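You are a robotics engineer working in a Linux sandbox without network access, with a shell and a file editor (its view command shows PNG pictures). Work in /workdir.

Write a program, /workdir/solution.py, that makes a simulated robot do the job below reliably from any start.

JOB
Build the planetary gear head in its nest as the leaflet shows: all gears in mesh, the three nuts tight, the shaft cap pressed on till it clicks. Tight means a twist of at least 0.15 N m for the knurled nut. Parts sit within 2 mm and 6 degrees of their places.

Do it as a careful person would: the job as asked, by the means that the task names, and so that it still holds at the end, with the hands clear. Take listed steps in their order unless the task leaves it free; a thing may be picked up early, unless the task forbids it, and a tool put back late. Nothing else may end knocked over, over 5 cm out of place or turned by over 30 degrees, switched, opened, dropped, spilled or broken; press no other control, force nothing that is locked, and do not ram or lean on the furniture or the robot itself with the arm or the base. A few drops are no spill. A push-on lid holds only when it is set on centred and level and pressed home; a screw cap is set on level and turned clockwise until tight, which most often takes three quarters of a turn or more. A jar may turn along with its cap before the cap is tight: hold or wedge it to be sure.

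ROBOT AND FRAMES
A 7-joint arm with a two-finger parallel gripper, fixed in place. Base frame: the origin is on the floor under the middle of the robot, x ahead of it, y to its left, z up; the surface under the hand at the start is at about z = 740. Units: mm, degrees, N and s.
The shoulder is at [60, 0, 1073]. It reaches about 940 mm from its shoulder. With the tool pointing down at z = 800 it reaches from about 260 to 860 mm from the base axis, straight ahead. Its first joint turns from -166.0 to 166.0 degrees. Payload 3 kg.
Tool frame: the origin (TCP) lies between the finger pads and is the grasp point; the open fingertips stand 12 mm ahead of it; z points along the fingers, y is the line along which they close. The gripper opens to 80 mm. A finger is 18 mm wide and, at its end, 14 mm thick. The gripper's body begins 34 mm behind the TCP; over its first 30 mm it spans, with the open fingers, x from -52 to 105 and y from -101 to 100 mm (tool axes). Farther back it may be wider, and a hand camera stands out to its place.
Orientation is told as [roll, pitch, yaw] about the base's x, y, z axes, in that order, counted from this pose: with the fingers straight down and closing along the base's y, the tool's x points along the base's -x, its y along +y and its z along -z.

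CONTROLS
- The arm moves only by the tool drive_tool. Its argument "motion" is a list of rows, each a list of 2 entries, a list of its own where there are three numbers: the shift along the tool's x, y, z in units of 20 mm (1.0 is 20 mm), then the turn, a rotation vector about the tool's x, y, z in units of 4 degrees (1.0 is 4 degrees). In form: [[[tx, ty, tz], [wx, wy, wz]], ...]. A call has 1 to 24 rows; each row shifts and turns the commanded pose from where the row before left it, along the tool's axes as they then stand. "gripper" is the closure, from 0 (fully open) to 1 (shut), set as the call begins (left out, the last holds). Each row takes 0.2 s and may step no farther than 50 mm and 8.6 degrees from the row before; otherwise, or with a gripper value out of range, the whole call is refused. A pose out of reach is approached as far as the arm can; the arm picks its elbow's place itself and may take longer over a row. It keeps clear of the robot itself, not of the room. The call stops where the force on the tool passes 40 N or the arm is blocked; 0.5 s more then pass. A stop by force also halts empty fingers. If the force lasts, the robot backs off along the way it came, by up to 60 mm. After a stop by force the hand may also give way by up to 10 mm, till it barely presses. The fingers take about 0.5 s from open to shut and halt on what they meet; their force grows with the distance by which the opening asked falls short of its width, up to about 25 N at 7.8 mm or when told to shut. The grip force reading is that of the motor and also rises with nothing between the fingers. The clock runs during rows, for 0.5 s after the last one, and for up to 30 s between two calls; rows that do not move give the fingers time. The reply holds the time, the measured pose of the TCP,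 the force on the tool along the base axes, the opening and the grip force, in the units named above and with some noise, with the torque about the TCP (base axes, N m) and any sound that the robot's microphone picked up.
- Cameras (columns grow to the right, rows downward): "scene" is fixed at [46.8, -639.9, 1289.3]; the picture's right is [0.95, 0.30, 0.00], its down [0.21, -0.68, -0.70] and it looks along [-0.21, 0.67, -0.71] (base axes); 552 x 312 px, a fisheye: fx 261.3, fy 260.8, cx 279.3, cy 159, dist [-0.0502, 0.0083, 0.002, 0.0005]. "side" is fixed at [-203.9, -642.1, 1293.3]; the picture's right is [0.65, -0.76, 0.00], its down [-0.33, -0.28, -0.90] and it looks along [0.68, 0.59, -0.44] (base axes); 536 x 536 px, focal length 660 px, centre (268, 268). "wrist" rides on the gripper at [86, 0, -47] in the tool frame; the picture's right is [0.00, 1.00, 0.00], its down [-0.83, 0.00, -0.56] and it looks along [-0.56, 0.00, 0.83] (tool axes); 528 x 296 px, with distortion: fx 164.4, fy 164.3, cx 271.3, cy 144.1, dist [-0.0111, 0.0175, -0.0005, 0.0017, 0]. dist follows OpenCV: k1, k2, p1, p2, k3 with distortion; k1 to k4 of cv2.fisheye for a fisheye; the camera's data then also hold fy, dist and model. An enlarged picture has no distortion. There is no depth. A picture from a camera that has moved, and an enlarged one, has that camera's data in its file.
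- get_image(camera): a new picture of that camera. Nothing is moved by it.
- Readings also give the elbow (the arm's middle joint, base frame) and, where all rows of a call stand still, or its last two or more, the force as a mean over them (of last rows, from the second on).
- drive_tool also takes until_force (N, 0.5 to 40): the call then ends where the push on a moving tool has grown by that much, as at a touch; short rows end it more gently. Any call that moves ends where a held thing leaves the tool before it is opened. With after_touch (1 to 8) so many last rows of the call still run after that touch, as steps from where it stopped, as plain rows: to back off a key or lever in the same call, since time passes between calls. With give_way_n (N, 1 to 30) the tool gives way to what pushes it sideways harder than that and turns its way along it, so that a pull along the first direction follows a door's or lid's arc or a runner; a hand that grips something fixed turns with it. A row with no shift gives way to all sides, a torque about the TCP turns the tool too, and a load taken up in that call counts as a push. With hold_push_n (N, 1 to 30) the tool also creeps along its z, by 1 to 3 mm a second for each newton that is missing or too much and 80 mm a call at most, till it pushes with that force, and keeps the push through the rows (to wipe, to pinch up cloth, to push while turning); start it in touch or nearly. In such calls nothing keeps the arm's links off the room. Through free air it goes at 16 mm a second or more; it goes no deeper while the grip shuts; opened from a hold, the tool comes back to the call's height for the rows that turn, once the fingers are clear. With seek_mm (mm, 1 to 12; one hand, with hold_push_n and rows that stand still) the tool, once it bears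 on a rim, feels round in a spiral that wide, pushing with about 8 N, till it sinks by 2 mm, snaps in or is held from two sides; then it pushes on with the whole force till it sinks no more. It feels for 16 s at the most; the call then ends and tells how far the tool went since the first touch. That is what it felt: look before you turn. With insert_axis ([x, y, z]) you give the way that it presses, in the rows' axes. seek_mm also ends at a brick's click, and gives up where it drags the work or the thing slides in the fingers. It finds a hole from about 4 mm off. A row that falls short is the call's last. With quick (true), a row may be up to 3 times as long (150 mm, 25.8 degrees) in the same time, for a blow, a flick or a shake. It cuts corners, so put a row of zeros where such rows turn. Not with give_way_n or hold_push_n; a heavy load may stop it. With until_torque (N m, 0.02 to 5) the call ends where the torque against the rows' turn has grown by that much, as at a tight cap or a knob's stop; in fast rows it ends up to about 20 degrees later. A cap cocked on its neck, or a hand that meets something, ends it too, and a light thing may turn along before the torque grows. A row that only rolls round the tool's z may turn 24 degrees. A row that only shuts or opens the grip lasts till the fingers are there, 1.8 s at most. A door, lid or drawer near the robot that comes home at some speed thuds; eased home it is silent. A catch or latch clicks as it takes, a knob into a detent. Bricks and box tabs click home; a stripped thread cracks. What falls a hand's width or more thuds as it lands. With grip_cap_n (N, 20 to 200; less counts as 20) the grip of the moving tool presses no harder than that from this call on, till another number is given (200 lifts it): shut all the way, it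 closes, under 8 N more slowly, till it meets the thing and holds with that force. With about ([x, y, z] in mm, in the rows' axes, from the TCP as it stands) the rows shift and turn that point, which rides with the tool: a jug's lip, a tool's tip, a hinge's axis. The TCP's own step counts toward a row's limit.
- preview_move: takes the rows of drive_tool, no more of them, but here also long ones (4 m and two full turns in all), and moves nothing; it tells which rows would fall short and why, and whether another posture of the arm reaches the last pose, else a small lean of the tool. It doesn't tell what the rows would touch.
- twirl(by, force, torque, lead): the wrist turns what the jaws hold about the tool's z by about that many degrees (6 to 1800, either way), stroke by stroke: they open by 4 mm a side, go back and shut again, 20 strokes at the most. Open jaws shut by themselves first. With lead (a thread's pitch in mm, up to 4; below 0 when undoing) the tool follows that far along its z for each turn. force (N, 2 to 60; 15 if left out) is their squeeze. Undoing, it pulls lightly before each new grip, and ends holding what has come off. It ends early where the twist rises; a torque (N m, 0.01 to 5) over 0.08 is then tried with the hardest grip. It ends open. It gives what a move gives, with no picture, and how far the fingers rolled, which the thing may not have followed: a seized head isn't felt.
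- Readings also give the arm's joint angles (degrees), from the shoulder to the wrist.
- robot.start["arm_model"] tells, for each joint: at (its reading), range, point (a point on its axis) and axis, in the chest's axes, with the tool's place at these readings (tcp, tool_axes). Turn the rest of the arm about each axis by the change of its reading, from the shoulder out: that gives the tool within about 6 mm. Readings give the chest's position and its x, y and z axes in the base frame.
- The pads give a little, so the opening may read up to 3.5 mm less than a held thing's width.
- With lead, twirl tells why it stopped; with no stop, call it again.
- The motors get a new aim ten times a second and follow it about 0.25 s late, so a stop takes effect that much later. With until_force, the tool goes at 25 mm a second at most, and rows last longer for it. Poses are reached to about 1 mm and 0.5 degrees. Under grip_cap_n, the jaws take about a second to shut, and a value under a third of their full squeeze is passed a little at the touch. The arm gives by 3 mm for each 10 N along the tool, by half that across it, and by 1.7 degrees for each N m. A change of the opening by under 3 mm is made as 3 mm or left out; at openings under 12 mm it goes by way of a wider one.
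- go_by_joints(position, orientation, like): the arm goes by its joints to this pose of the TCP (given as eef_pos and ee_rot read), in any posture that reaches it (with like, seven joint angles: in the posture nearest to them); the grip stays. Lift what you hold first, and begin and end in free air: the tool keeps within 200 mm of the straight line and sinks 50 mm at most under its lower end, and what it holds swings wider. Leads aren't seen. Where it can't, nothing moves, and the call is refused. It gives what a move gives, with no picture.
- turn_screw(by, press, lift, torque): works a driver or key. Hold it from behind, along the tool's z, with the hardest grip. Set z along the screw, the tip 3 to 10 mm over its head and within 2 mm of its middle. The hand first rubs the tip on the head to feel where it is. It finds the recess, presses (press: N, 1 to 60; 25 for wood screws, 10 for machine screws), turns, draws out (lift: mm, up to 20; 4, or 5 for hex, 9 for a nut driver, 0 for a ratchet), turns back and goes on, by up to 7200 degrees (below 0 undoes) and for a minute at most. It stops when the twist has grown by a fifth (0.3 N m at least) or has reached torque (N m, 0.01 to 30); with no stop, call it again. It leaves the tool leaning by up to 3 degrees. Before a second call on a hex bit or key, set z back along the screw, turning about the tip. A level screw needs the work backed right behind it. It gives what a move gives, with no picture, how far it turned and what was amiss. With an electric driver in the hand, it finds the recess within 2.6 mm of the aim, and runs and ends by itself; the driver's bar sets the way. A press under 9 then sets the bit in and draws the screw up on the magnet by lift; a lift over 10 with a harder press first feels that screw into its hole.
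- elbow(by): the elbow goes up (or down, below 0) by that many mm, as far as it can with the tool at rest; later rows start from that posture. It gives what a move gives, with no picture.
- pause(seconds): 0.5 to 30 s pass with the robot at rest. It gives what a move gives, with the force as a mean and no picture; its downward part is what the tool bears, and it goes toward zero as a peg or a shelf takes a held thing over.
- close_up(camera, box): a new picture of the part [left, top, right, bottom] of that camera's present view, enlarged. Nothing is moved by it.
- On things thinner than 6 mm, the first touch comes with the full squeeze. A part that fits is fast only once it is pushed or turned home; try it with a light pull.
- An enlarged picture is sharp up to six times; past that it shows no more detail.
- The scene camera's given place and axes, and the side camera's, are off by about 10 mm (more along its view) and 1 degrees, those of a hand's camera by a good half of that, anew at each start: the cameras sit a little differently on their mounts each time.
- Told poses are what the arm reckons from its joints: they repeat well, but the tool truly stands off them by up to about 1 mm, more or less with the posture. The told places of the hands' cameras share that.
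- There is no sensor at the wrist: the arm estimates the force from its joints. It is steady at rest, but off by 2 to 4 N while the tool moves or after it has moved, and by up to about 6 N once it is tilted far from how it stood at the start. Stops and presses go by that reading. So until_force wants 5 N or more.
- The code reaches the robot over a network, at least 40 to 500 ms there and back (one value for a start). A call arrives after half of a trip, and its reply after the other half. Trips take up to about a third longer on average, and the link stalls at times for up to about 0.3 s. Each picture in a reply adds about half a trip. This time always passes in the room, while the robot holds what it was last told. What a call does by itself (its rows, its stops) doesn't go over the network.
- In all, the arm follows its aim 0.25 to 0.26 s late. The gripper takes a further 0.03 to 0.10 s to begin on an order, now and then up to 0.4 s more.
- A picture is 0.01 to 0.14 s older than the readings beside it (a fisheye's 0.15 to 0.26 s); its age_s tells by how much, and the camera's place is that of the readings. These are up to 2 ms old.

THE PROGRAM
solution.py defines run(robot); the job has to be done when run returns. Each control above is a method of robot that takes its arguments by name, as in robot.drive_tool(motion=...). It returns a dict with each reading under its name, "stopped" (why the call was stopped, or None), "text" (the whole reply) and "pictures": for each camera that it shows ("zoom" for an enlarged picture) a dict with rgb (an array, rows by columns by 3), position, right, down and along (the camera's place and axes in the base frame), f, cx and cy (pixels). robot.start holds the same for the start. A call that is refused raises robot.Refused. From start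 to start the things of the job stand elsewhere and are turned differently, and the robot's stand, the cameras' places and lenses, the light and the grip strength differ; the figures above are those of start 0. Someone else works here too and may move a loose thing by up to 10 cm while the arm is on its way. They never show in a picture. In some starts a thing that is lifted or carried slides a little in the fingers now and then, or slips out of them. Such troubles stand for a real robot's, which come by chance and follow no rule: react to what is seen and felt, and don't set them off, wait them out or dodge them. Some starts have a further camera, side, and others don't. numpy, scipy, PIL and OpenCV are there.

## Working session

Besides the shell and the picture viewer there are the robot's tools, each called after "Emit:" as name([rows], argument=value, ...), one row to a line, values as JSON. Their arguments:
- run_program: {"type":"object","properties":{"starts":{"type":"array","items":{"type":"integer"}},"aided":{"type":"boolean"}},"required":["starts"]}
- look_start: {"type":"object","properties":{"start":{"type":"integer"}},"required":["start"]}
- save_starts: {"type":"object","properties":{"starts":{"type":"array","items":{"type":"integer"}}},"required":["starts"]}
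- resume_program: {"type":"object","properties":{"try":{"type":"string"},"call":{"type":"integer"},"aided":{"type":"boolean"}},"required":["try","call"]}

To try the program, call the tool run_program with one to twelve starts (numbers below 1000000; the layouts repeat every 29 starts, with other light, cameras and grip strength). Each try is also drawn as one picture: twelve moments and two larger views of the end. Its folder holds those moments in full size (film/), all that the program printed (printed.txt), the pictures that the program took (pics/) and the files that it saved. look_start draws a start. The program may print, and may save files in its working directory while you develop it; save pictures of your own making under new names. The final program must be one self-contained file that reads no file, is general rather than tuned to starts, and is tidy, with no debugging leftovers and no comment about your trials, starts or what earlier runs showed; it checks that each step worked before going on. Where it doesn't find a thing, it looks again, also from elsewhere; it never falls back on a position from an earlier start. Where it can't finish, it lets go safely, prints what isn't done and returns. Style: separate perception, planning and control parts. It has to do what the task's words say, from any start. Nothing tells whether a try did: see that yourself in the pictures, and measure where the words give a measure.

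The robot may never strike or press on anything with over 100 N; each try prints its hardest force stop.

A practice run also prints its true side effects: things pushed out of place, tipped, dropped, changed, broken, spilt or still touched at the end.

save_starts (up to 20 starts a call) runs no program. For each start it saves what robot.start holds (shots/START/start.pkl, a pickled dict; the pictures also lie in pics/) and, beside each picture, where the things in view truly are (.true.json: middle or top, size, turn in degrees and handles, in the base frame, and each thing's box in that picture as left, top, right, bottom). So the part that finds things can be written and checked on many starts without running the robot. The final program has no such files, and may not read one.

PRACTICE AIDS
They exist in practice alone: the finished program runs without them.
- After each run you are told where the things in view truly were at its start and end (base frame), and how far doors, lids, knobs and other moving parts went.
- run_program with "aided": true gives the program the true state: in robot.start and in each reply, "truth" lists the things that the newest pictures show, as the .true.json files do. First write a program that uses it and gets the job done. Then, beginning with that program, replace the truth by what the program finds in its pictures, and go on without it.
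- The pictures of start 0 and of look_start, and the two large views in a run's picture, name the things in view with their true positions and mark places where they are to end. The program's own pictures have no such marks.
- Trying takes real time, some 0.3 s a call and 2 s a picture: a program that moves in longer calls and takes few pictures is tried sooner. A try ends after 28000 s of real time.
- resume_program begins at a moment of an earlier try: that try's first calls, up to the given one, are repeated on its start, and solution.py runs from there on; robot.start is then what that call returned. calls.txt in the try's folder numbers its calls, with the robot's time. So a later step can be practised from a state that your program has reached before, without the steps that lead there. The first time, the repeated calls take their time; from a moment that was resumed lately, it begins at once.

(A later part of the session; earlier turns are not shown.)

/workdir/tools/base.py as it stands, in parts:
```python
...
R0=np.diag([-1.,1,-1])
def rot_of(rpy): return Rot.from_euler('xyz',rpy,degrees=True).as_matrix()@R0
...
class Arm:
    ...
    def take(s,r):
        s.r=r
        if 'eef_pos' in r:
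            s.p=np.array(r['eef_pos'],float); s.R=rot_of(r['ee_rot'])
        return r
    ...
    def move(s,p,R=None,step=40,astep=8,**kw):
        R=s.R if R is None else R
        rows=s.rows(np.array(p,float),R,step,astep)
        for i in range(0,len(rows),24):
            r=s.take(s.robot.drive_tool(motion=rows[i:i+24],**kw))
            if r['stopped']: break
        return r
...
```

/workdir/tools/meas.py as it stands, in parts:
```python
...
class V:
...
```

```bash
cd /workdir; cat runs/009_start0/out.txt | sed 's/None//; s/{}//; s/  */ /g'
```

```text
[ 520. -100. 900.] 1 3 -> [519.4 -99.7 899.8] err [-0.6 0.3 -0.2] [0.0, -0.1, -0.1] [0.6, 1.0, -1.0] [-6.0, 3.7, -6.2, 143.1, 0.8, 33.1, -12.7] 1.4 
[520. -99.85 900. ] 1 2 -> [519.4 -99.7 899.7] err [-0.6 0.15 -0.3 ] [0.0, -0.1, -0.1] [0.6, 0.9, -1.0] [-6.0, 3.7, -6.2, 143.1, 0.8, 33.1, -12.7] 1.2 
[520. -99.7 900. ] 1 2 -> [519.4 -99.7 899.7] err [-0.6 -0. -0.3] [0.0, -0.1, -0.1] [0.4, 1.0, -1.0] [-6.0, 3.7, -6.2, 143.1, 0.8, 33.1, -12.7] 1.1 
[520. -99.55 900. ] 1 2 -> [519.4 -99.7 899.7] err [-0.6 -0.15 -0.3 ] [0.0, -0.1, -0.1] [0.6, 1.1, -1.1] [-6.0, 3.7, -6.2, 143.1, 0.8, 33.1, -12.7] 1.2 
[520. -99.4 900. ] 1 2 -> [519.4 -99.7 899.7] err [-0.6 -0.3 -0.3] [0.0, -0.1, -0.1] [0.8, 1.1, -1.1] [-6.0, 3.7, -6.2, 143.1, 0.8, 33.1, -12.7] 1.1 
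[520. -99.25 900. ] 1 2 -> [519.4 -99.8 899.7] err [-0.6 -0.55 -0.3 ] [0.0, -0.1, -0.1] [0.8, 1.0, -1.0] [-6.0, 3.7, -6.2, 143.1, 0.8, 33.1, -12.7] 1.2 
[520. -99.1 900. ] 1 2 -> [519.4 -99.8 899.7] err [-0.6 -0.7 -0.3] [0.0, -0.1, -0.1] [0.6, 1.2, -1.1] [-6.0, 3.7, -6.2, 143.1, 0.8, 33.1, -12.7] 1.1 
[520. -98.95 900. ] 1 2 -> [519.4 -99.8 899.7] err [-0.6 -0.85 -0.3 ] [0.0, -0.1, -0.1] [0.7, 1.0, -1.1] [-6.0, 3.7, -6.2, 143.1, 0.8, 33.1, -12.7] 1.2 
[520. -98.8 900. ] 1 2 -> [519.4 -99.8 899.7] err [-0.6 -1. -0.3] [0.0, -0.1, -0.1] [0.6, 1.0, -1.2] [-6.0, 3.7, -6.2, 143.1, 0.8, 33.1, -12.7] 1.1 
[520. -98.65 900. ] 1 2 -> [519.4 -99.8 899.7] err [-0.6 -1.15 -0.3 ] [0.0, -0.1, -0.1] [0.5, 1.0, -1.0] [-6.0, 3.7, -6.2, 143.1, 0.8, 33.1, -12.7] 1.2 
[520. -98.5 900. ] 1 2 -> [520.2 -98.6 899.8] err [ 0.2 -0.1 -0.2] [0.0, -0.1, -0.1] [1.4, 0.1, -0.4] [-6.0, 3.8, -6.1, 143.0, 0.8, 33.1, -12.6] 1.1 
[520. -98.35 900. ] 1 2 -> [520.2 -98.6 899.8] err [ 0.2 -0.25 -0.2 ] [0.0, -0.1, -0.1] [1.4, 0.0, -0.4] [-6.0, 3.8, -6.1, 143.0, 0.8, 33.1, -12.6] 1.2 
[520. -98.2 900. ] 1 2 -> [520.2 -98.6 899.8] err [ 0.2 -0.4 -0.2] [0.0, -0.1, -0.1] [1.6, 0.2, -0.5] [-6.0, 3.8, -6.1, 143.0, 0.8, 33.1, -12.6] 1.1 
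[520. -98.05 900. ] 1 2 -> [520.2 -98.6 899.8] err [ 0.2 -0.55 -0.2 ] [0.0, -0.1, -0.1] [1.2, 0.0, -0.4] [-6.0, 3.8, -6.1, 143.0, 0.8, 33.1, -12.6] 1.2 
[520. -97.9 900. ] 1 2 -> [520.2 -98.6 899.8] err [ 0.2 -0.7 -0.2] [0.0, -0.1, -0.1] [1.5, 0.1, -0.5] [-6.0, 3.8, -6.1, 143.0, 0.8, 33.1, -12.6] 1.2 
[520. -97.75 900. ] 1 2 -> [520.2 -98.6 899.8] err [ 0.2 -0.85 -0.2 ] [0.0, -0.1, -0.1] [1.4, -0.1, -0.5] [-6.0, 3.8, -6.1, 143.0, 0.8, 33.1, -12.6] 1.1 
[520. -97.6 900. ] 1 2 -> [520.2 -98.6 899.8] err [ 0.2 -1. -0.2] [0.0, -0.1, -0.1] [1.5, 0.0, -0.3] [-6.0, 3.8, -6.1, 143.0, 0.8, 33.1, -12.6] 1.2 
[520. -97.45 900. ] 1 2 -> [520.2 -98.6 899.8] err [ 0.2 -1.15 -0.2 ] [0.0, -0.1, -0.1] [1.3, -0.1, -0.3] [-6.0, 3.8, -6.1, 143.0, 0.8, 33.1, -12.6] 1.1 
[520. -97.3 900. ] 1 2 -> [520.2 -98.6 899.8] err [ 0.2 -1.3 -0.2] [0.0, -0.1, -0.1] [1.2, 0.1, -0.4] [-6.0, 3.8, -6.1, 143.0, 0.8, 33.1, -12.6] 1.2 
[520. -97.15 900. ] 1 2 -> [520. -98.2 899.7] err [ 0. -1.05 -0.3 ] [0.0, -0.1, -0.1] [2.3, -0.7, -1.8] [-5.9, 3.8, -6.1, 143.1, 0.8, 33.1, -12.5] 1.1 
[520. -97. 900.] 1 2 -> [520. -98.2 899.7] err [ 0. -1.2 -0.3] [0.0, -0.1, -0.1] [2.3, -0.7, -1.7] [-5.9, 3.8, -6.1, 143.1, 0.7, 33.1, -12.5] 1.2 
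[520. -97.15 900. ] 1 2 -> [520. -98.2 899.7] err [ 0. -1.05 -0.3 ] [0.0, -0.1, -0.1] [2.1, -0.8, -1.8] [-5.9, 3.8, -6.1, 143.1, 0.7, 33.1, -12.5] 1.1 
[520. -97.3 900. ] 1 2 -> [520. -98.2 899.7] err [ 0. -0.9 -0.3] [0.0, -0.1, -0.1] [2.1, -0.7, -1.8] [-5.9, 3.8, -6.1, 143.1, 0.7, 33.1, -12.5] 1.2 
[520. -97.45 900. ] 1 2 -> [520. -98.2 899.7] err [ 0. -0.75 -0.3 ] [0.0, -0.1, -0.1] [2.1, -0.6, -1.9] [-5.9, 3.8, -6.1, 143.1, 0.7, 33.1, -12.5] 1.1 
[520. -97.6 900. ] 1 2 -> [520. -98.2 899.7] err [ 0. -0.6 -0.3] [0.0, -0.1, -0.1] [2.1, -0.7, -1.8] [-5.9, 3.8, -6.1, 143.1, 0.7, 33.1, -12.5] 1.2 
[520. -97.75 900. ] 1 2 -> [520. -98.2 899.7] err [ 0. -0.45 -0.3 ] [0.0, -0.1, -0.1] [2.0, -0.7, -1.8] [-5.9, 3.8, -6.1, 143.1, 0.7, 33.1, -12.5] 1.2 
[520. -97.9 900. ] 1 2 -> [520. -98.2 899.7] err [ 0. -0.3 -0.3] [0.0, -0.1, -0.1] [2.0, -0.7, -1.9] [-5.9, 3.8, -6.1, 143.1, 0.7, 33.1, -12.5] 1.1 
[520. -98.05 900. ] 1 2 -> [520. -98.2 899.7] err [ 0. -0.15 -0.3 ] [0.0, -0.1, -0.1] [2.0, -0.7, -1.8] [-5.9, 3.8, -6.1, 143.1, 0.7, 33.1, -12.5] 1.2 
[520. -98.2 900. ] 1 2 -> [520. -98.2 899.7] err [ 0. -0. -0.3] [0.0, -0.1, -0.1] [2.1, -0.7, -1.8] [-5.9, 3.8, -6.1, 143.1, 0.7, 33.1, -12.5] 1.1 
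[520. -98.35 900. ] 1 2 -> [520. -98.2 899.7] err [ 0. 0.15 -0.3 ] [0.0, -0.1, -0.1] [2.0, -0.8, -1.7] [-5.9, 3.8, -6.1, 143.1, 0.7, 33.1, -12.5] 1.2 
[520. -98.5 900. ] 1 2 -> [520.4 -99.1 899.7] err [ 0.4 -0.6 -0.3] [0.0, -0.1, -0.1] [1.6, -0.5, -2.7] [-6.0, 3.8, -6.1, 143.0, 0.8, 33.1, -12.7] 1.1 
[520. -98.65 900. ] 1 2 -> [520.4 -99.1 899.7] err [ 0.4 -0.45 -0.3 ] [0.0, -0.1, -0.1] [1.6, -0.6, -2.8] [-6.0, 3.8, -6.1, 143.0, 0.8, 33.1, -12.7] 1.2 
[520. -98.8 900. ] 1 2 -> [520.4 -99.1 899.7] err [ 0.4 -0.3 -0.3] [0.0, -0.1, -0.1] [1.6, -0.6, -2.6] [-6.0, 3.8, -6.1, 143.0, 0.8, 33.1, -12.7] 1.1 
[520.15 -98.8 900. ] 1 2 -> [520.4 -99.1 899.7] err [ 0.25 -0.3 -0.3 ] [0.0, -0.1, -0.1] [1.5, -0.4, -2.7] [-6.0, 3.8, -6.1, 143.0, 0.8, 33.1, -12.7] 1.2 
[520.3 -98.8 900. ] 1 2 -> [520.4 -99.1 899.7] err [ 0.1 -0.3 -0.3] [0.0, -0.1, -0.1] [1.4, -0.6, -2.6] [-6.0, 3.8, -6.1, 143.0, 0.8, 33.1, -12.7] 1.1 
[520.45 -98.8 900. ] 1 2 -> [520.4 -99.1 899.7] err [-0.05 -0.3 -0.3 ] [0.0, -0.1, -0.1] [1.5, -0.5, -2.6] [-6.0, 3.8, -6.1, 143.0, 0.8, 33.1, -12.7] 1.2 
[520.6 -98.8 900. ] 1 2 -> [520.4 -99.1 899.7] err [-0.2 -0.3 -0.3] [0.0, -0.1, -0.1] [1.6, -0.5, -2.7] [-6.0, 3.8, -6.1, 143.0, 0.8, 33.1, -12.7] 1.1 
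[520.75 -98.8 900. ] 1 2 -> [520.4 -99.1 899.7] err [-0.35 -0.3 -0.3 ] [0.0, -0.1, -0.1] [1.4, -0.6, -2.5] [-6.0, 3.8, -6.1, 143.0, 0.8, 33.1, -12.7] 1.2 
[520.9 -98.8 900. ] 1 2 -> [520.4 -99.1 899.7] err [-0.5 -0.3 -0.3] [0.0, -0.1, -0.1] [1.4, -0.6, -2.7] [-6.0, 3.8, -6.1, 143.0, 0.8, 33.1, -12.7] 1.1 
[521.05 -98.8 900. ] 1 2 -> [520.4 -99.1 899.7] err [-0.65 -0.3 -0.3 ] [0.0, -0.1, -0.1] [1.6, -0.5, -2.8] [-6.0, 3.8, -6.1, 143.0, 0.8, 33.1, -12.7] 1.2 
[521.2 -98.8 900. ] 1 2 -> [520.4 -99.1 899.7] err [-0.8 -0.3 -0.3] [0.0, -0.1, -0.1] [1.6, -0.4, -2.6] [-6.0, 3.8, -6.1, 143.0, 0.8, 33.1, -12.7] 1.2 
[521.35 -98.8 900. ] 1 2 -> [520.4 -99.1 899.7] err [-0.95 -0.3 -0.3 ] [0.0, -0.1, -0.1] [1.4, -0.5, -2.5] [-6.0, 3.8, -6.1, 143.0, 0.8, 33.1, -12.7] 1.1 
[521.5 -98.8 900. ] 1 2 -> [520.4 -99.1 899.7] err [-1.1 -0.3 -0.3] [0.0, -0.1, -0.1] [1.5, -0.5, -2.6] [-6.0, 3.8, -6.1, 143.0, 0.8, 33.1, -12.7] 1.2 
[521.65 -98.8 900. ] 1 2 -> [521.2 -98.8 899.9] err [-0.45 -0. -0.1 ] [0.0, -0.1, -0.1] [1.5, -1.9, -1.7] [-6.0, 3.9, -6.1, 142.8, 0.8, 33.2, -12.6] 1.1 
[521.8 -98.8 900. ] 1 2 -> [521.2 -98.9 899.9] err [-0.6 -0.1 -0.1] [0.0, -0.1, -0.1] [1.4, -2.0, -1.7] [-6.0, 3.9, -6.1, 142.8, 0.8, 33.2, -12.6] 1.2 
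[521.95 -98.8 900. ] 1 2 -> [521.2 -98.9 899.9] err [-0.75 -0.1 -0.1 ] [0.0, -0.1, -0.1] [1.5, -2.0, -1.8] [-6.0, 3.9, -6.1, 142.8, 0.8, 33.2, -12.6] 1.1 
[522.1 -98.8 900. ] 1 2 -> [521.2 -98.9 899.9] err [-0.9 -0.1 -0.1] [0.0, -0.1, -0.1] [1.4, -1.8, -1.9] [-6.0, 3.9, -6.1, 142.8, 0.8, 33.2, -12.6] 1.2 
[522.25 -98.8 900. ] 1 2 -> [521.2 -98.9 899.9] err [-1.05 -0.1 -0.1 ] [0.0, -0.1, -0.1] [1.5, -1.7, -1.7] [-6.0, 3.9, -6.1, 142.8, 0.8, 33.2, -12.6] 1.1 
[522.4 -98.8 900. ] 1 2 -> [521.2 -98.9 899.9] err [-1.2 -0.1 -0.1] [0.0, -0.1, -0.1] [1.3, -1.9, -1.8] [-6.0, 3.9, -6.1, 142.8, 0.8, 33.2, -12.6] 1.2 
[522.4 -98.8 899.85] 1 2 -> [521.2 -98.9 899.9] err [-1.2 -0.1 0.05] [0.0, -0.1, -0.1] [1.3, -1.9, -1.7] [-6.0, 3.9, -6.1, 142.8, 0.8, 33.2, -12.6] 1.1 
[522.4 -98.8 899.7] 1 2 -> [521.2 -98.9 899.9] err [-1.2 -0.1 0.2] [0.0, -0.1, -0.1] [1.4, -1.8, -1.7] [-6.0, 3.9, -6.1, 142.8, 0.8, 33.2, -12.6] 1.2 
[522.4 -98.8 899.55] 1 2 -> [521.2 -98.9 899.9] err [-1.2 -0.1 0.35] [0.0, -0.1, -0.1] [1.3, -1.9, -1.5] [-6.0, 3.9, -6.1, 142.8, 0.8, 33.2, -12.6] 1.1 
[522.4 -98.8 899.4] 1 2 -> [521.2 -98.9 899.9] err [-1.2 -0.1 0.5] [0.0, -0.1, -0.1] [1.4, -1.8, -1.7] [-6.0, 3.9, -6.1, 142.8, 0.8, 33.2, -12.6] 1.2 
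[522.4 -98.8 899.25] 1 2 -> [521.2 -98.9 899.9] err [-1.2 -0.1 0.65] [0.0, -0.1, -0.1] [1.5, -1.8, -1.6] [-6.0, 3.9, -6.1, 142.8, 0.8, 33.2, -12.6] 1.2 
[522.4 -98.8 899.1] 1 2 -> [521.2 -99.1 898.7] err [-1.2 -0.3 -0.4] [0.0, -0.1, -0.1] [0.9, -1.0, -0.4] [-6.0, 4.1, -6.1, 142.9, 0.8, 33.0, -12.6] 1.1 
[522.4 -98.8 898.95] 1 2 -> [521.2 -99.1 898.7] err [-1.2 -0.3 -0.25] [0.0, -0.1, -0.1] [1.0, -1.1, -0.3] [-6.0, 4.1, -6.1, 142.9, 0.8, 33.0, -12.6] 1.2 
[522.4 -98.8 898.8] 1 2 -> [521.2 -99.1 898.7] err [-1.2 -0.3 -0.1] [0.0, -0.1, -0.1] [1.0, -1.1, -0.3] [-6.0, 4.1, -6.1, 142.9, 0.8, 33.0, -12.6] 1.1 
[522.4 -98.8 898.65] 1 2 -> [521.2 -99.1 898.7] err [-1.2 -0.3 0.05] [0.0, -0.1, -0.1] [0.9, -1.3, -0.3] [-6.0, 4.1, -6.1, 142.9, 0.8, 33.0, -12.6] 1.2 
[522.4 -98.8 898.5] 1 2 -> [521.2 -99.1 898.7] err [-1.2 -0.3 0.2] [0.0, -0.1, -0.1] [0.9, -1.2, -0.3] [-6.0, 4.1, -6.1, 142.9, 0.8, 33.0, -12.6] 1.1 
[522.4 -98.8 898.35] 1 2 -> [521.2 -99.1 898.7] err [-1.2 -0.3 0.35] [0.0, -0.1, -0.1] [1.0, -1.2, -0.4] [-6.0, 4.1, -6.1, 142.9, 0.8, 33.0, -12.6] 1.2 
[522.4 -98.8 898.2] 1 2 -> [521.2 -99.1 898.7] err [-1.2 -0.3 0.5] [0.0, -0.1, -0.1] [1.1, -1.2, -0.1] [-6.0, 4.1, -6.1, 142.9, 0.8, 33.0, -12.6] 1.1 
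[522.4 -98.8 898.05] 1 2 -> [521.2 -99.1 898.7] err [-1.2 -0.3 0.65] [0.0, -0.1, -0.1] [1.0, -1.2, -0.4] [-6.0, 4.1, -6.1, 142.9, 0.8, 33.0, -12.6] 1.2 
[522.4 -98.8 897.9] 1 2 -> [521.2 -99.1 898.7] err [-1.2 -0.3 0.8] [0.0, -0.1, -0.1] [1.0, -1.2, -0.3] [-6.0, 4.1, -6.1, 142.9, 0.8, 33.0, -12.6] 1.1 
[522.4 -98.8 897.75] 1 2 -> [521.2 -99.1 898.7] err [-1.2 -0.3 0.95] [0.0, -0.1, -0.1] [0.8, -1.2, -0.2] [-6.0, 4.1, -6.1, 142.9, 0.8, 33.0, -12.6] 1.2 
[522.4 -98.8 897.6] 1 2 -> [521.2 -98.9 897.8] err [-1.2 -0.1 0.2] [0.0, -0.1, -0.1] [0.2, -1.3, -0.6] [-6.0, 4.2, -6.1, 142.9, 0.8, 32.8, -12.7] 1.1 
there and back
[522.4 -98.8 902.6] 1 2 -> [521.3 -99.1 902.7] err [-1.1 -0.3 0.1] [0.0, -0.1, -0.1] [1.1, -0.8, -2.8] [-6.0, 3.5, -6.1, 142.8, 0.7, 33.6, -12.5] 1.2 
[522.4 -98.8 897.6] 1 2 -> [521.2 -98.9 897.9] err [-1.2 -0.1 0.3] [0.0, -0.1, -0.1] [1.5, 0.6, -1.7] [-6.0, 4.2, -6.1, 142.9, 0.8, 32.8, -12.7] 1.1 
[522.4 -98.8 902.6] 1 2 -> [521. -98.9 902.8] err [-1.4 -0.1 0.2] [0.0, -0.1, -0.1] [1.4, -1.6, -4.0] [-6.0, 3.5, -6.1, 142.8, 0.7, 33.6, -12.5] 1.2 
[522.4 -98.8 897.6] 1 2 -> [521.2 -99. 898.5] err [-1.2 -0.2 0.9] [0.0, -0.1, -0.1] [1.7, -2.3, 0.6] [-6.0, 4.1, -6.1, 142.9, 0.8, 32.9, -12.6] 1.2 
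[522.4 -98.8 902.6] 1 2 -> [520.9 -98.8 902.7] err [-1.5 -0. 0.1] [0.0, -0.1, -0.1] [1.2, -0.9, -1.4] [-6.0, 3.5, -6.1, 142.8, 0.7, 33.6, -12.5] 1.1 
[522.4 -98.8 897.6] 1 2 -> [521.1 -99. 898.1] err [-1.3 -0.2 0.5] [0.0, -0.1, -0.1] [2.3, -2.0, 0.3] [-6.0, 4.1, -6.1, 142.9, 0.8, 32.9, -12.6] 1.2 
[522.4 -98.8 902.6] 1 2 -> [520.9 -98.9 902.9] err [-1.5 -0.1 0.3] [0.0, -0.1, -0.1] [0.1, -0.8, -2.2] [-6.0, 3.5, -6.1, 142.8, 0.7, 33.6, -12.5] 1.1 
[522.4 -98.8 897.6] 1 2 -> [521. -99. 898.6] err [-1.4 -0.2 1. ] [0.0, -0.1, -0.1] [1.3, 0.0, 1.3] [-6.0, 4.1, -6.1, 142.9, 0.8, 33.0, -12.6] 1.2 
[522.4 -98.8 902.6] 1 2 -> [520.8 -99.1 902.6] err [-1.6 -0.3 -0. ] [0.0, -0.1, -0.1] [0.0, -0.4, -1.9] [-6.0, 3.5, -6.1, 142.8, 0.7, 33.6, -12.6] 1.1 
[522.4 -98.8 897.6] 1 2 -> [520.9 -99.1 898.5] err [-1.5 -0.3 0.9] [0.0, -0.1, -0.1] [-0.4, -1.6, -2.1] [-6.0, 4.1, -6.1, 142.9, 0.8, 33.0, -12.6] 1.2 
descent
[522.4 -98.8 896.6] 1 1 -> [521. -99. 897.3] err [-1.4 -0.2 0.7] [0.0, -0.1, -0.1] [-1.0, -1.2, -0.3] [-6.0, 4.3, -6.1, 142.9, 0.9, 32.7, -12.7] 0.9 
[522.4 -98.8 895.6] 1 1 -> [521.1 -98.9 896.1] err [-1.3 -0.1 0.5] [0.0, -0.1, -0.1] [-0.9, -2.0, 0.3] [-6.0, 4.4, -6.1, 142.9, 0.9, 32.6, -12.7] 1.0 
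[522.4 -98.8 894.6] 1 1 -> [521. -99. 895.1] err [-1.4 -0.2 0.5] [0.0, -0.1, -0.1] [0.2, -2.6, -0.2] [-6.0, 4.6, -6.0, 143.0, 0.9, 32.4, -12.7] 1.0 
[522.4 -98.8 893.6] 1 1 -> [521.1 -99.1 894.3] err [-1.3 -0.3 0.7] [0.0, -0.1, -0.1] [-0.1, -2.6, -0.5] [-6.0, 4.7, -6.0, 143.0, 0.9, 32.3, -12.7] 0.9 
[522.4 -98.8 892.6] 1 1 -> [520.9 -98.9 893. ] err [-1.5 -0.1 0.4] [0.0, -0.1, -0.1] [0.5, -2.6, -0.1] [-6.0, 4.8, -6.0, 143.0, 1.0, 32.1, -12.8] 0.9 
[522.4 -98.8 891.6] 1 1 -> [521. -98.9 892.2] err [-1.4 -0.1 0.6] [0.0, -0.1, -0.1] [0.0, -3.1, 0.1] [-6.0, 5.0, -6.0, 143.0, 1.0, 32.0, -12.8] 1.0 
[522.4 -98.8 890.6] 1 1 -> [520.8 -98.8 891. ] err [-1.6 -0. 0.4] [0.0, -0.1, -0.1] [0.8, -2.1, -0.2] [-6.0, 5.1, -6.0, 143.0, 1.0, 31.8, -12.8] 1.0 
[522.4 -98.8 889.6] 1 1 -> [521.9 -98.5 890.1] err [-0.5 0.3 0.5] [0.0, -0.1, -0.1] [1.5, -1.8, 0.4] [-6.0, 5.4, -6.0, 142.9, 1.1, 31.7, -12.8] 0.9 
[522.4 -98.8 888.6] 1 1 -> [521.7 -98.5 889. ] err [-0.7 0.3 0.4] [0.0, -0.1, -0.1] [1.2, -0.5, 0.6] [-6.0, 5.5, -6.0, 142.9, 1.1, 31.5, -12.8] 1.0 
[522.4 -98.8 887.6] 1 1 -> [521.9 -98.6 887.9] err [-0.5 0.2 0.3] [0.0, -0.1, -0.1] [0.3, -0.7, 0.6] [-6.0, 5.7, -6.0, 142.9, 1.2, 31.4, -12.8] 0.9 
[522.4 -98.8 886.6] 1 1 -> [521.9 -98.6 886.9] err [-0.5 0.2 0.3] [0.0, -0.1, -0.1] [1.0, 0.1, 1.2] [-6.0, 5.8, -6.0, 142.9, 1.2, 31.2, -12.8] 1.0 
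[522.4 -98.8 885.6] 1 1 -> [521.7 -98.7 886. ] err [-0.7 0.1 0.4] [0.0, -0.1, -0.1] [-0.7, -1.2, 0.5] [-6.0, 5.9, -6.0, 142.9, 1.2, 31.1, -12.9] 0.9 
[522.4 -98.8 884.6] 1 1 -> [521.8 -98.5 884.9] err [-0.6 0.3 0.3] [0.0, -0.1, -0.1] [-0.2, -1.6, 1.3] [-6.0, 6.1, -5.9, 142.9, 1.2, 30.9, -12.9] 1.0 
[522.4 -98.8 883.6] 1 1 -> [521.9 -98.6 883.9] err [-0.5 0.2 0.3] [0.0, -0.1, -0.1] [0.3, -1.8, 1.1] [-6.0, 6.2, -5.9, 143.0, 1.3, 30.8, -12.9] 0.9 
[522.4 -98.8 882.6] 1 1 -> [522.2 -99.6 883. ] err [-0.2 -0.8 0.4] [0.0, -0.1, -0.1] [-0.6, -1.0, -0.4] [-6.0, 6.5, -6.0, 142.9, 1.3, 30.6, -13.1] 1.0 
[522.4 -98.8 881.6] 1 1 -> [521.7 -98.6 882. ] err [-0.7 0.2 0.4] [0.0, -0.1, -0.1] [-0.5, -2.1, 1.0] [-6.0, 6.5, -5.9, 143.0, 1.3, 30.5, -13.0] 0.9 
[522.4 -98.8 880.6] 1 1 -> [521.8 -98.7 880.8] err [-0.6 0.1 0.2] [0.0, -0.1, -0.1] [-0.9, -1.3, 1.2] [-6.0, 6.7, -5.9, 143.0, 1.4, 30.3, -13.0] 1.0 
[522.4 -98.8 879.6] 1 1 -> [522.1 -99.7 879.8] err [-0.3 -0.9 0.2] [0.0, -0.1, -0.1] [-0.5, 1.2, 0.0] [-6.1, 6.9, -5.9, 142.9, 1.4, 30.2, -13.1] 1.0 
[522.4 -98.8 878.6] 1 1 -> [521.6 -98.8 878.8] err [-0.8 -0. 0.2] [0.0, -0.1, -0.1] [0.4, 0.0, 0.4] [-6.0, 7.0, -5.9, 143.0, 1.4, 30.0, -13.0] 0.9 
[522.4 -98.8 877.6] 1 1 -> [522.1 -99.7 878. ] err [-0.3 -0.9 0.4] [0.0, -0.1, -0.1] [1.1, 0.0, 0.0] [-6.1, 7.2, -5.9, 142.9, 1.5, 29.9, -13.2] 1.0 
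descent until
[522.4 -98.8 875.6] 2 0 {'until_force': 10} -> [521.5 -98.9 875.9] err [-0.9 -0.1 0.3] [0.0, -0.1, 0.0] [0.8, -0.4, -0.4] [-6.0, 7.4, -5.9, 143.0, 1.5, 29.6, -13.1] 0.9 
[522.4 -98.8 873.6] 2 0 {'until_force': 10} -> [521.9 -99.3 874.3] err [-0.5 -0.5 0.7] [0.0, -0.1, -0.1] [0.9, -0.8, -0.5] [-6.1, 7.7, -5.9, 143.0, 1.6, 29.3, -13.2] 1.0 
[522.4 -98.8 871.6] 2 0 {'until_force': 10} -> [522. -99.3 872.2] err [-0.4 -0.5 0.6] [0.0, -0.1, -0.1] [0.4, -1.1, 0.1] [-6.1, 8.0, -5.8, 143.0, 1.7, 29.0, -13.3] 0.9 
[522.4 -98.8 869.6] 2 0 {'until_force': 10} -> [521.8 -99.3 869.9] err [-0.6 -0.5 0.3] [0.0, -0.1, -0.1] [0.1, -0.2, 1.0] [-6.1, 8.4, -5.8, 143.0, 1.8, 28.7, -13.3] 1.0 
[522.4 -98.8 867.6] 2 0 {'until_force': 10} -> [521.9 -99.4 868.6] err [-0.5 -0.6 1. ] [0.0, -0.1, -0.1] [-0.6, 0.3, 0.8] [-6.1, 8.6, -5.8, 143.0, 1.8, 28.5, -13.4] 0.9 
[522.4 -98.8 865.6] 2 0 {'until_force': 10} -> [521.9 -99.3 866.2] err [-0.5 -0.5 0.6] [0.0, -0.1, -0.1] [-0.5, 0.1, 0.1] [-6.1, 8.9, -5.8, 142.9, 1.9, 28.1, -13.4] 1.0 
[522.4 -98.8 863.6] 2 0 {'until_force': 10} -> [522. -99.4 863.8] err [-0.4 -0.6 0.2] [0.0, -0.1, -0.1] [-0.7, -0.4, 1.6] [-6.1, 9.2, -5.7, 142.9, 2.0, 27.8, -13.5] 0.9 
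[522.4 -98.8 861.6] 2 0 {'until_force': 10} -> [522.1 -99.4 861.8] err [-0.3 -0.6 0.2] [0.0, -0.1, -0.1] [-0.8, -0.5, 0.7] [-6.2, 9.5, -5.7, 142.9, 2.1, 27.5, -13.6] 1.0 
[522.4 -98.8 859.6] 2 0 {'until_force': 10} -> [521.9 -99.4 860.5] err [-0.5 -0.6 0.9] [0.0, -0.1, -0.1] [-0.9, -0.1, 0.3] [-6.2, 9.8, -5.7, 142.9, 2.1, 27.3, -13.6] 1.0 
[522.4 -98.8 857.6] 2 0 {'until_force': 10} -> [520.9 -99.6 858.1] err [-1.5 -0.8 0.5] [0.0, -0.1, -0.1] [0.5, 0.0, 1.0] [-6.2, 10.0, -5.7, 143.1, 2.2, 26.9, -13.7] 0.9 
give way
[522.4 -98.65 856.6 ] 2 0 {'give_way_n': 10} -> [521.5 -98.9 856.7] err [-0.9 -0.25 0.1 ] [0.0, -0.1, -0.1] [1.3, -1.7, 0.1] [-6.1, 10.2, -5.6, 143.1, 2.2, 26.7, -13.6] 1.0 
[522.4 -98.5 855.6] 2 0 {'give_way_n': 10} -> [521.4 -98.7 855.8] err [-1. -0.2 0.2] [0.0, -0.1, -0.1] [0.1, -2.0, 1.1] [-6.2, 10.4, -5.6, 143.1, 2.3, 26.5, -13.6] 0.9 
[522.4 -98.35 854.6 ] 2 0 {'give_way_n': 10} -> [521.4 -98.8 854.8] err [-1. -0.45 0.2 ] [0.0, -0.1, -0.1] [1.1, -1.8, 0.8] [-6.2, 10.5, -5.6, 143.1, 2.3, 26.4, -13.7] 1.0 
[522.4 -98.2 853.6] 2 0 {'give_way_n': 10} -> [521.2 -98.7 853.9] err [-1.2 -0.5 0.3] [0.0, -0.1, -0.1] [1.6, -1.7, -0.4] [-6.2, 10.7, -5.6, 143.0, 2.4, 26.3, -13.7] 0.9 
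[522.4 -98.05 852.6 ] 2 0 {'give_way_n': 10} -> [521.4 -98.6 852.9] err [-1. -0.55 0.3 ] [0.0, -0.1, -0.1] [0.2, -0.2, -0.2] [-6.2, 10.8, -5.6, 143.0, 2.4, 26.1, -13.7] 1.0 
[522.4 -97.9 851.6] 2 0 {'give_way_n': 10} -> [521.1 -97.6 851.8] err [-1.3 0.3 0.2] [0.0, -0.1, -0.1] [0.5, -0.7, 0.5] [-6.1, 10.9, -5.5, 143.1, 2.4, 25.9, -13.6] 0.9 
[522.4 -97.75 850.6 ] 2 0 {'give_way_n': 10} -> [521. -97.7 851. ] err [-1.4 0.05 0.4 ] [0.0, -0.1, -0.1] [1.0, -0.2, -0.1] [-6.1, 11.1, -5.5, 143.1, 2.4, 25.8, -13.7] 1.0 
[522.4 -97.6 849.6] 2 0 {'give_way_n': 10} -> [521.2 -97.7 850.1] err [-1.2 -0.1 0.5] [0.0, -0.1, -0.1] [0.1, -1.0, -0.8] [-6.2, 11.2, -5.5, 143.1, 2.5, 25.6, -13.7] 0.9 
[522.4 -97.45 848.6 ] 2 0 {'give_way_n': 10} -> [521.2 -97.8 848.8] err [-1.2 -0.35 0.2 ] [0.0, -0.1, -0.1] [-0.7, -0.9, -1.0] [-6.2, 11.4, -5.5, 143.1, 2.5, 25.5, -13.7] 1.0 
[522.4 -97.3 847.6] 2 0 {'give_way_n': 10} -> [522.6 -97.6 848. ] err [ 0.2 -0.3 0.4] [0.0, -0.1, -0.1] [-0.5, -2.0, -0.6] [-6.1, 11.7, -5.4, 142.9, 2.6, 25.4, -13.7] 0.9 
```

```bash
cd /workdir; cat tools/base.py > solution.py; cat >> solution.py <<'E'
import pickle
def run(robot):
    np.set_printoptions(precision=2,suppress=True,linewidth=200)
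    a=Arm(robot); cmd=np.array([460,95,900.])
    a.move(cmd,rot_of([0,0,0]))
    log=[]
    for box in ([150,10,390,200],[200,10,288,59],[300,20,388,69],[180,0,356,98]):
        log.append(('z',robot.close_up(camera='wrist',box=box)['pictures']['zoom']))
    log.append(('w',robot.get_image(camera='wrist')['pictures']['wrist']))
    pickle.dump(log,open('log.pkl','wb'))
    out=open('out.txt','w')
    def rows(v,n): return [[list(R0@np.array(v,float)/20/n),[0,0,0]]]*n
    for v,n in (([4,4,4],1),([10,10,10],1),([3,3,3],3),([3,3,3],10),([0,0,20],1),([-3,-3,3],2),([2,2,1],1)):
        E=[];D=[]
        for i in range(8):
            a.take(robot.drive_tool(motion=rows(np.array(v)+([0,0,3] if i else 0),1)+rows([0,0,0],1)+rows(-np.array(v),n)+rows([0,0,0],1))); E.append(a.p-cmd); p=a.p
            a.take(robot.drive_tool(motion=rows([0,0,-3],2))); D.append(a.p-p)
        a.take(robot.drive_tool(motion=rows([0,0,3],1)))
        E=np.array(E);D=np.array(D)
        print(v,n,'mean',E.mean(0),'sd',E.std(0),'descent',D.mean(0),D.std(0),file=out); print(E[:,:2].T,file=out)
    for x,pitch,yaw in ((850,0,0),(858,0,0),(866,0,0),(900,-10,0),(900,-15,180),(930,-20,180),(930,-25,180),(330,0,0),(310,0,0),(290,0,0)):
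        R=Rot.from_euler('y',pitch,degrees=True).as_matrix()@rot_of([0,0,yaw*0.99])
        r=robot.preview_move(motion=a.rows(np.array([x,0,756.]),R,step=100,astep=30))
        print(x,pitch,yaw,r,file=out)
    out.close()
E
```

```text
(no output)
```

Emit:
run_program(starts=[0])

```text
start 0: the program ran to its end; ended at 156 s after 135 calls; force stops 0; side effects: none; picture: runs/010_start0/film.png
truly, at the start (base frame, mm): output flange middle [599.0, 150.0, 776.0], turned -176.0 degrees; gear head bearing middle [608.0, 494.0, 745.0], turned -171.0 degrees; gear head bearing middle [346.0, 146.0, 745.0], turned -129.0 degrees; output carrier middle [467.0, -22.0, 772.0], turned -102.0 degrees; stage carrier middle [379.0, -74.0, 755.0], turned 158.0 degrees; tall ring gear middle [485.0, 233.0, 755.0], turned 85.0 degrees; short ring gear middle [583.0, -66.0, 749.0], turned 8.0 degrees; steel planet gear middle [382.0, 332.0, 746.0], turned 1.0 degrees; steel planet gear middle [553.0, 569.0, 746.0], turned 71.0 degrees; steel planet gear middle [659.0, 409.0, 746.0], turned -26.0 degrees; nylon planet gear middle [490.0, -404.0, 746.0], turned 29.0 degrees; nylon planet gear middle [600.0, 57.0, 746.0], turned -104.0 degrees; nylon planet gear middle [301.0, -256.0, 746.0], turned -103.0 degrees; input pinion middle [450.0, -201.0, 763.0], turned 115.0 degrees; input flange middle [592.0, -289.0, 749.0], turned -148.0 degrees; knurled nut middle [285.0, -182.0, 748.0], turned 165.0 degrees
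truly, at the end (base frame, mm): output flange middle [599.0, 150.0, 776.0], turned -176.0 degrees; gear head bearing middle [608.0, 494.0, 745.0], turned -171.0 degrees; gear head bearing middle [346.0, 146.0, 745.0], turned -129.0 degrees; output carrier middle [467.0, -22.0, 772.0], turned -102.0 degrees; stage carrier middle [379.0, -74.0, 755.0], turned 158.0 degrees; tall ring gear middle [485.0, 233.0, 755.0], turned 85.0 degrees; short ring gear middle [583.0, -66.0, 749.0], turned 8.0 degrees; steel planet gear middle [382.0, 332.0, 746.0], turned 1.0 degrees; steel planet gear middle [553.0, 569.0, 746.0], turned 71.0 degrees; steel planet gear middle [659.0, 409.0, 746.0], turned -26.0 degrees; nylon planet gear middle [490.0, -404.0, 746.0], turned 29.0 degrees; nylon planet gear middle [600.0, 57.0, 746.0], turned -104.0 degrees; nylon planet gear middle [301.0, -256.0, 746.0], turned -103.0 degrees; input pinion middle [450.0, -201.0, 763.0], turned 115.0 degrees; input flange middle [592.0, -289.0, 749.0], turned -148.0 degrees; knurled nut middle [285.0, -182.0, 748.0], turned 165.0 degrees
```

```bash
cd /workdir; cat runs/010_start0/out.txt; cd tools; cat > pix.py <<'E'
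from meas import *
log=pickle.load(open('/workdir/runs/010_start0/log.pkl','rb'))
for e in log: print(e[1]['f'],e[1]['cx'],e[1]['cy'])
vs=[V(e[1]) for e in log[:4]]
for i,j in ((0,1),(0,2),(3,1),(0,3)):
    a,b=vs[i],vs[j]
    # warp the finer picture b into a's grid
    s=b.f/a.f; bb=cv2.GaussianBlur(b.rgb.astype(np.float32).mean(2),(0,0),s*0.5)
    u,v=np.meshgrid(np.arange(528.),np.arange(296.)); mu=((u-a.c[0])*s+b.c[0]).astype(np.float32); mv=((v-a.c[1])*s+b.c[1]).astype(np.float32)
    w=cv2.remap(bb,mu,mv,cv2.INTER_LINEAR); m=((mu>8)&(mu<520)&(mv>8)&(mv<288)).astype(np.uint8)
    W=np.eye(2,3,dtype=np.float32); cc,W=cv2.findTransformECC(a.rgb.astype(np.float32).mean(2),w,W,cv2.MOTION_TRANSLATION,(3,100,1e-6),m,3)
    print(i,j,'ratio',s,cc,W[:,2],'-> centre offset error',W[:,2]/(1-1/s))
E
python3 pix.py
```

```text
[4, 4, 4] 1 mean [-0.2   0.   -0.03] sd [0.29 0.35 0.1 ] descent [ 0.   -0.08 -2.91] [0.37 0.23 0.43]
[[-0.7 -0.5 -0.1  0.1 -0.3 -0.3  0.   0.2]
 [-0.2 -0.3  0.7 -0.3  0.2  0.2 -0.4  0.1]]
[10, 10, 10] 1 mean [-0.15  0.07  0.01] sd [0.24 0.34 0.21] descent [ 0.25 -0.09 -3.08] [0.22 0.35 0.5 ]
[[ 0.2 -0.3 -0.2  0.  -0.4  0.2 -0.2 -0.5]
 [-0.4 -0.2 -0.4  0.2  0.1  0.5  0.4  0.4]]
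[3, 3, 3] 3 mean [-0.01  0.05 -0.01] sd [0.17 0.22 0.23] descent [-0.01  0.07 -3.02] [0.25 0.15 0.5 ]
[[-0.2  0.   0.3  0.2  0.  -0.1 -0.1 -0.2]
 [-0.3  0.3  0.  -0.2  0.3  0.1 -0.1  0.3]]
[3, 3, 3] 10 mean [ 0.01 -0.01 -0.14] sd [0.22 0.28 0.27] descent [-0.16  0.02 -3.05] [0.51 0.25 0.5 ]
[[-0.4  0.3 -0.2  0.2  0.2  0.  -0.1  0.1]
 [-0.1 -0.3  0.2 -0.3  0.5 -0.2 -0.2  0.3]]
[0, 0, 20] 1 mean [-0.24 -0.1   0.11] sd [0.12 0.17 0.17] descent [ 0.14  0.13 -3.  ] [0.16 0.2  0.39]
[[-0.3 -0.3 -0.2 -0.5 -0.1 -0.1 -0.2 -0.2]
 [ 0.1  0.1  0.   0.  -0.1 -0.3 -0.4 -0.2]]
[-3, -3, 3] 2 mean [-0.02  0.05 -0.1 ] sd [0.29 0.23 0.22] descent [ 0.05 -0.13 -2.7 ] [0.21 0.1  0.44]
[[ 0.4  0.3  0.  -0.2  0.  -0.2  0.1 -0.6]
 [-0.2  0.1 -0.2  0.5 -0.1 -0.1  0.3  0.1]]
[2, 2, 1] 1 mean [-0.06 -0.1  -0.16] sd [0.18 0.23 0.26] descent [ 0.06  0.04 -2.74] [0.23 0.12 0.37]
[[-0.3 -0.3  0.2  0.1  0.1  0.  -0.2 -0.1]
 [-0.5  0.1 -0.1  0.2 -0.2 -0.4  0.   0.1]]
850 0 0 {'stopped': None, 'text': 'every row is in reach', 'every row is in reach': '', 'pictures': {}}
858 0 0 {'stopped': None, 'text': 'every row is in reach', 'every row is in reach': '', 'pictures': {}}
866 0 0 {'stopped': None, 'text': 'would fall short: row 5 (row 5: the arm is stretched; short by 8.0 mm and 0.0 degrees; no clear posture reaches the last pose from here; it does with the tool turned by [0.0, -30.0, 0.0] degrees about the base axes)', 'would fall short': 'row 5 (row 5: the arm is stretched; short by 8.0 mm and 0.0 degrees; no clear posture reaches the last pose from here; it does with the tool turned by [0.0, -30.0, 0.0] degrees about the base axes)', 'pictures': {}}
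900 -10 0 {'stopped': None, 'text': 'would fall short: row 5 (row 5: the arm is stretched; short by 11.0 mm and 0.0 degrees; no clear posture reaches the last pose from here)', 'would fall short': 'row 5 (row 5: the arm is stretched; short by 11.0 mm and 0.0 degrees; no clear posture reaches the last pose from here)', 'pictures': {}}
900 -15 180 {'stopped': None, 'text': 'every row is in reach', 'every row is in reach': '', 'pictures': {}}
930 -20 180 {'stopped': None, 'text': 'would fall short: row 6 (row 6: the arm is stretched; short by 15.0 mm and 5.0 degrees; no clear posture reaches the last pose from here)', 'would fall short': 'row 6 (row 6: the arm is stretched; short by 15.0 mm and 5.0 degrees; no clear posture reaches the last pose from here)', 'pictures': {}}
930 -25 180 {'stopped': None, 'text': 'would fall short: row 6 (row 6: the arm is stretched; short by 4.0 mm and 1.0 degrees; no clear posture reaches the last pose from here)', 'would fall short': 'row 6 (row 6: the arm is stretched; short by 4.0 mm and 1.0 degrees; no clear posture reaches the last pose from here)', 'pictures': {}}
330 0 0 {'stopped': None, 'text': 'every row is in reach', 'every row is in reach': '', 'pictures': {}}
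310 0 0 {'stopped': None, 'text': 'every row is in reach', 'every row is in reach': '', 'pictures': {}}
290 0 0 {'stopped': None, 'text': 'every row is in reach', 'every row is in reach': '', 'pictures': {}}
256.2 266.6 208.7
984.7 428.5 804.3
990.9 -171.6 746.9
492.3 274.6 432.1
164.4 271.3 144.1
0 1 ratio 3.843481654957065 0.8858027128123729 [ 0.3685875  -0.22420847] -> centre offset error [ 0.49821291 -0.30305846]
0 2 ratio 3.86768149882904 0.9721231640304606 [-0.19108737  0.3162455 ] -> centre offset error [-0.25772216  0.42652465]
3 1 ratio 2.0002031281738777 0.9141002029217564 [-0.16436605  0.12394968] -> centre offset error [-0.32869872  0.24787418]
0 3 ratio 1.9215456674473068 0.9741656536674368 [-0.07184538  0.09292465] -> centre offset error [-0.14980719  0.1937603 ]
```

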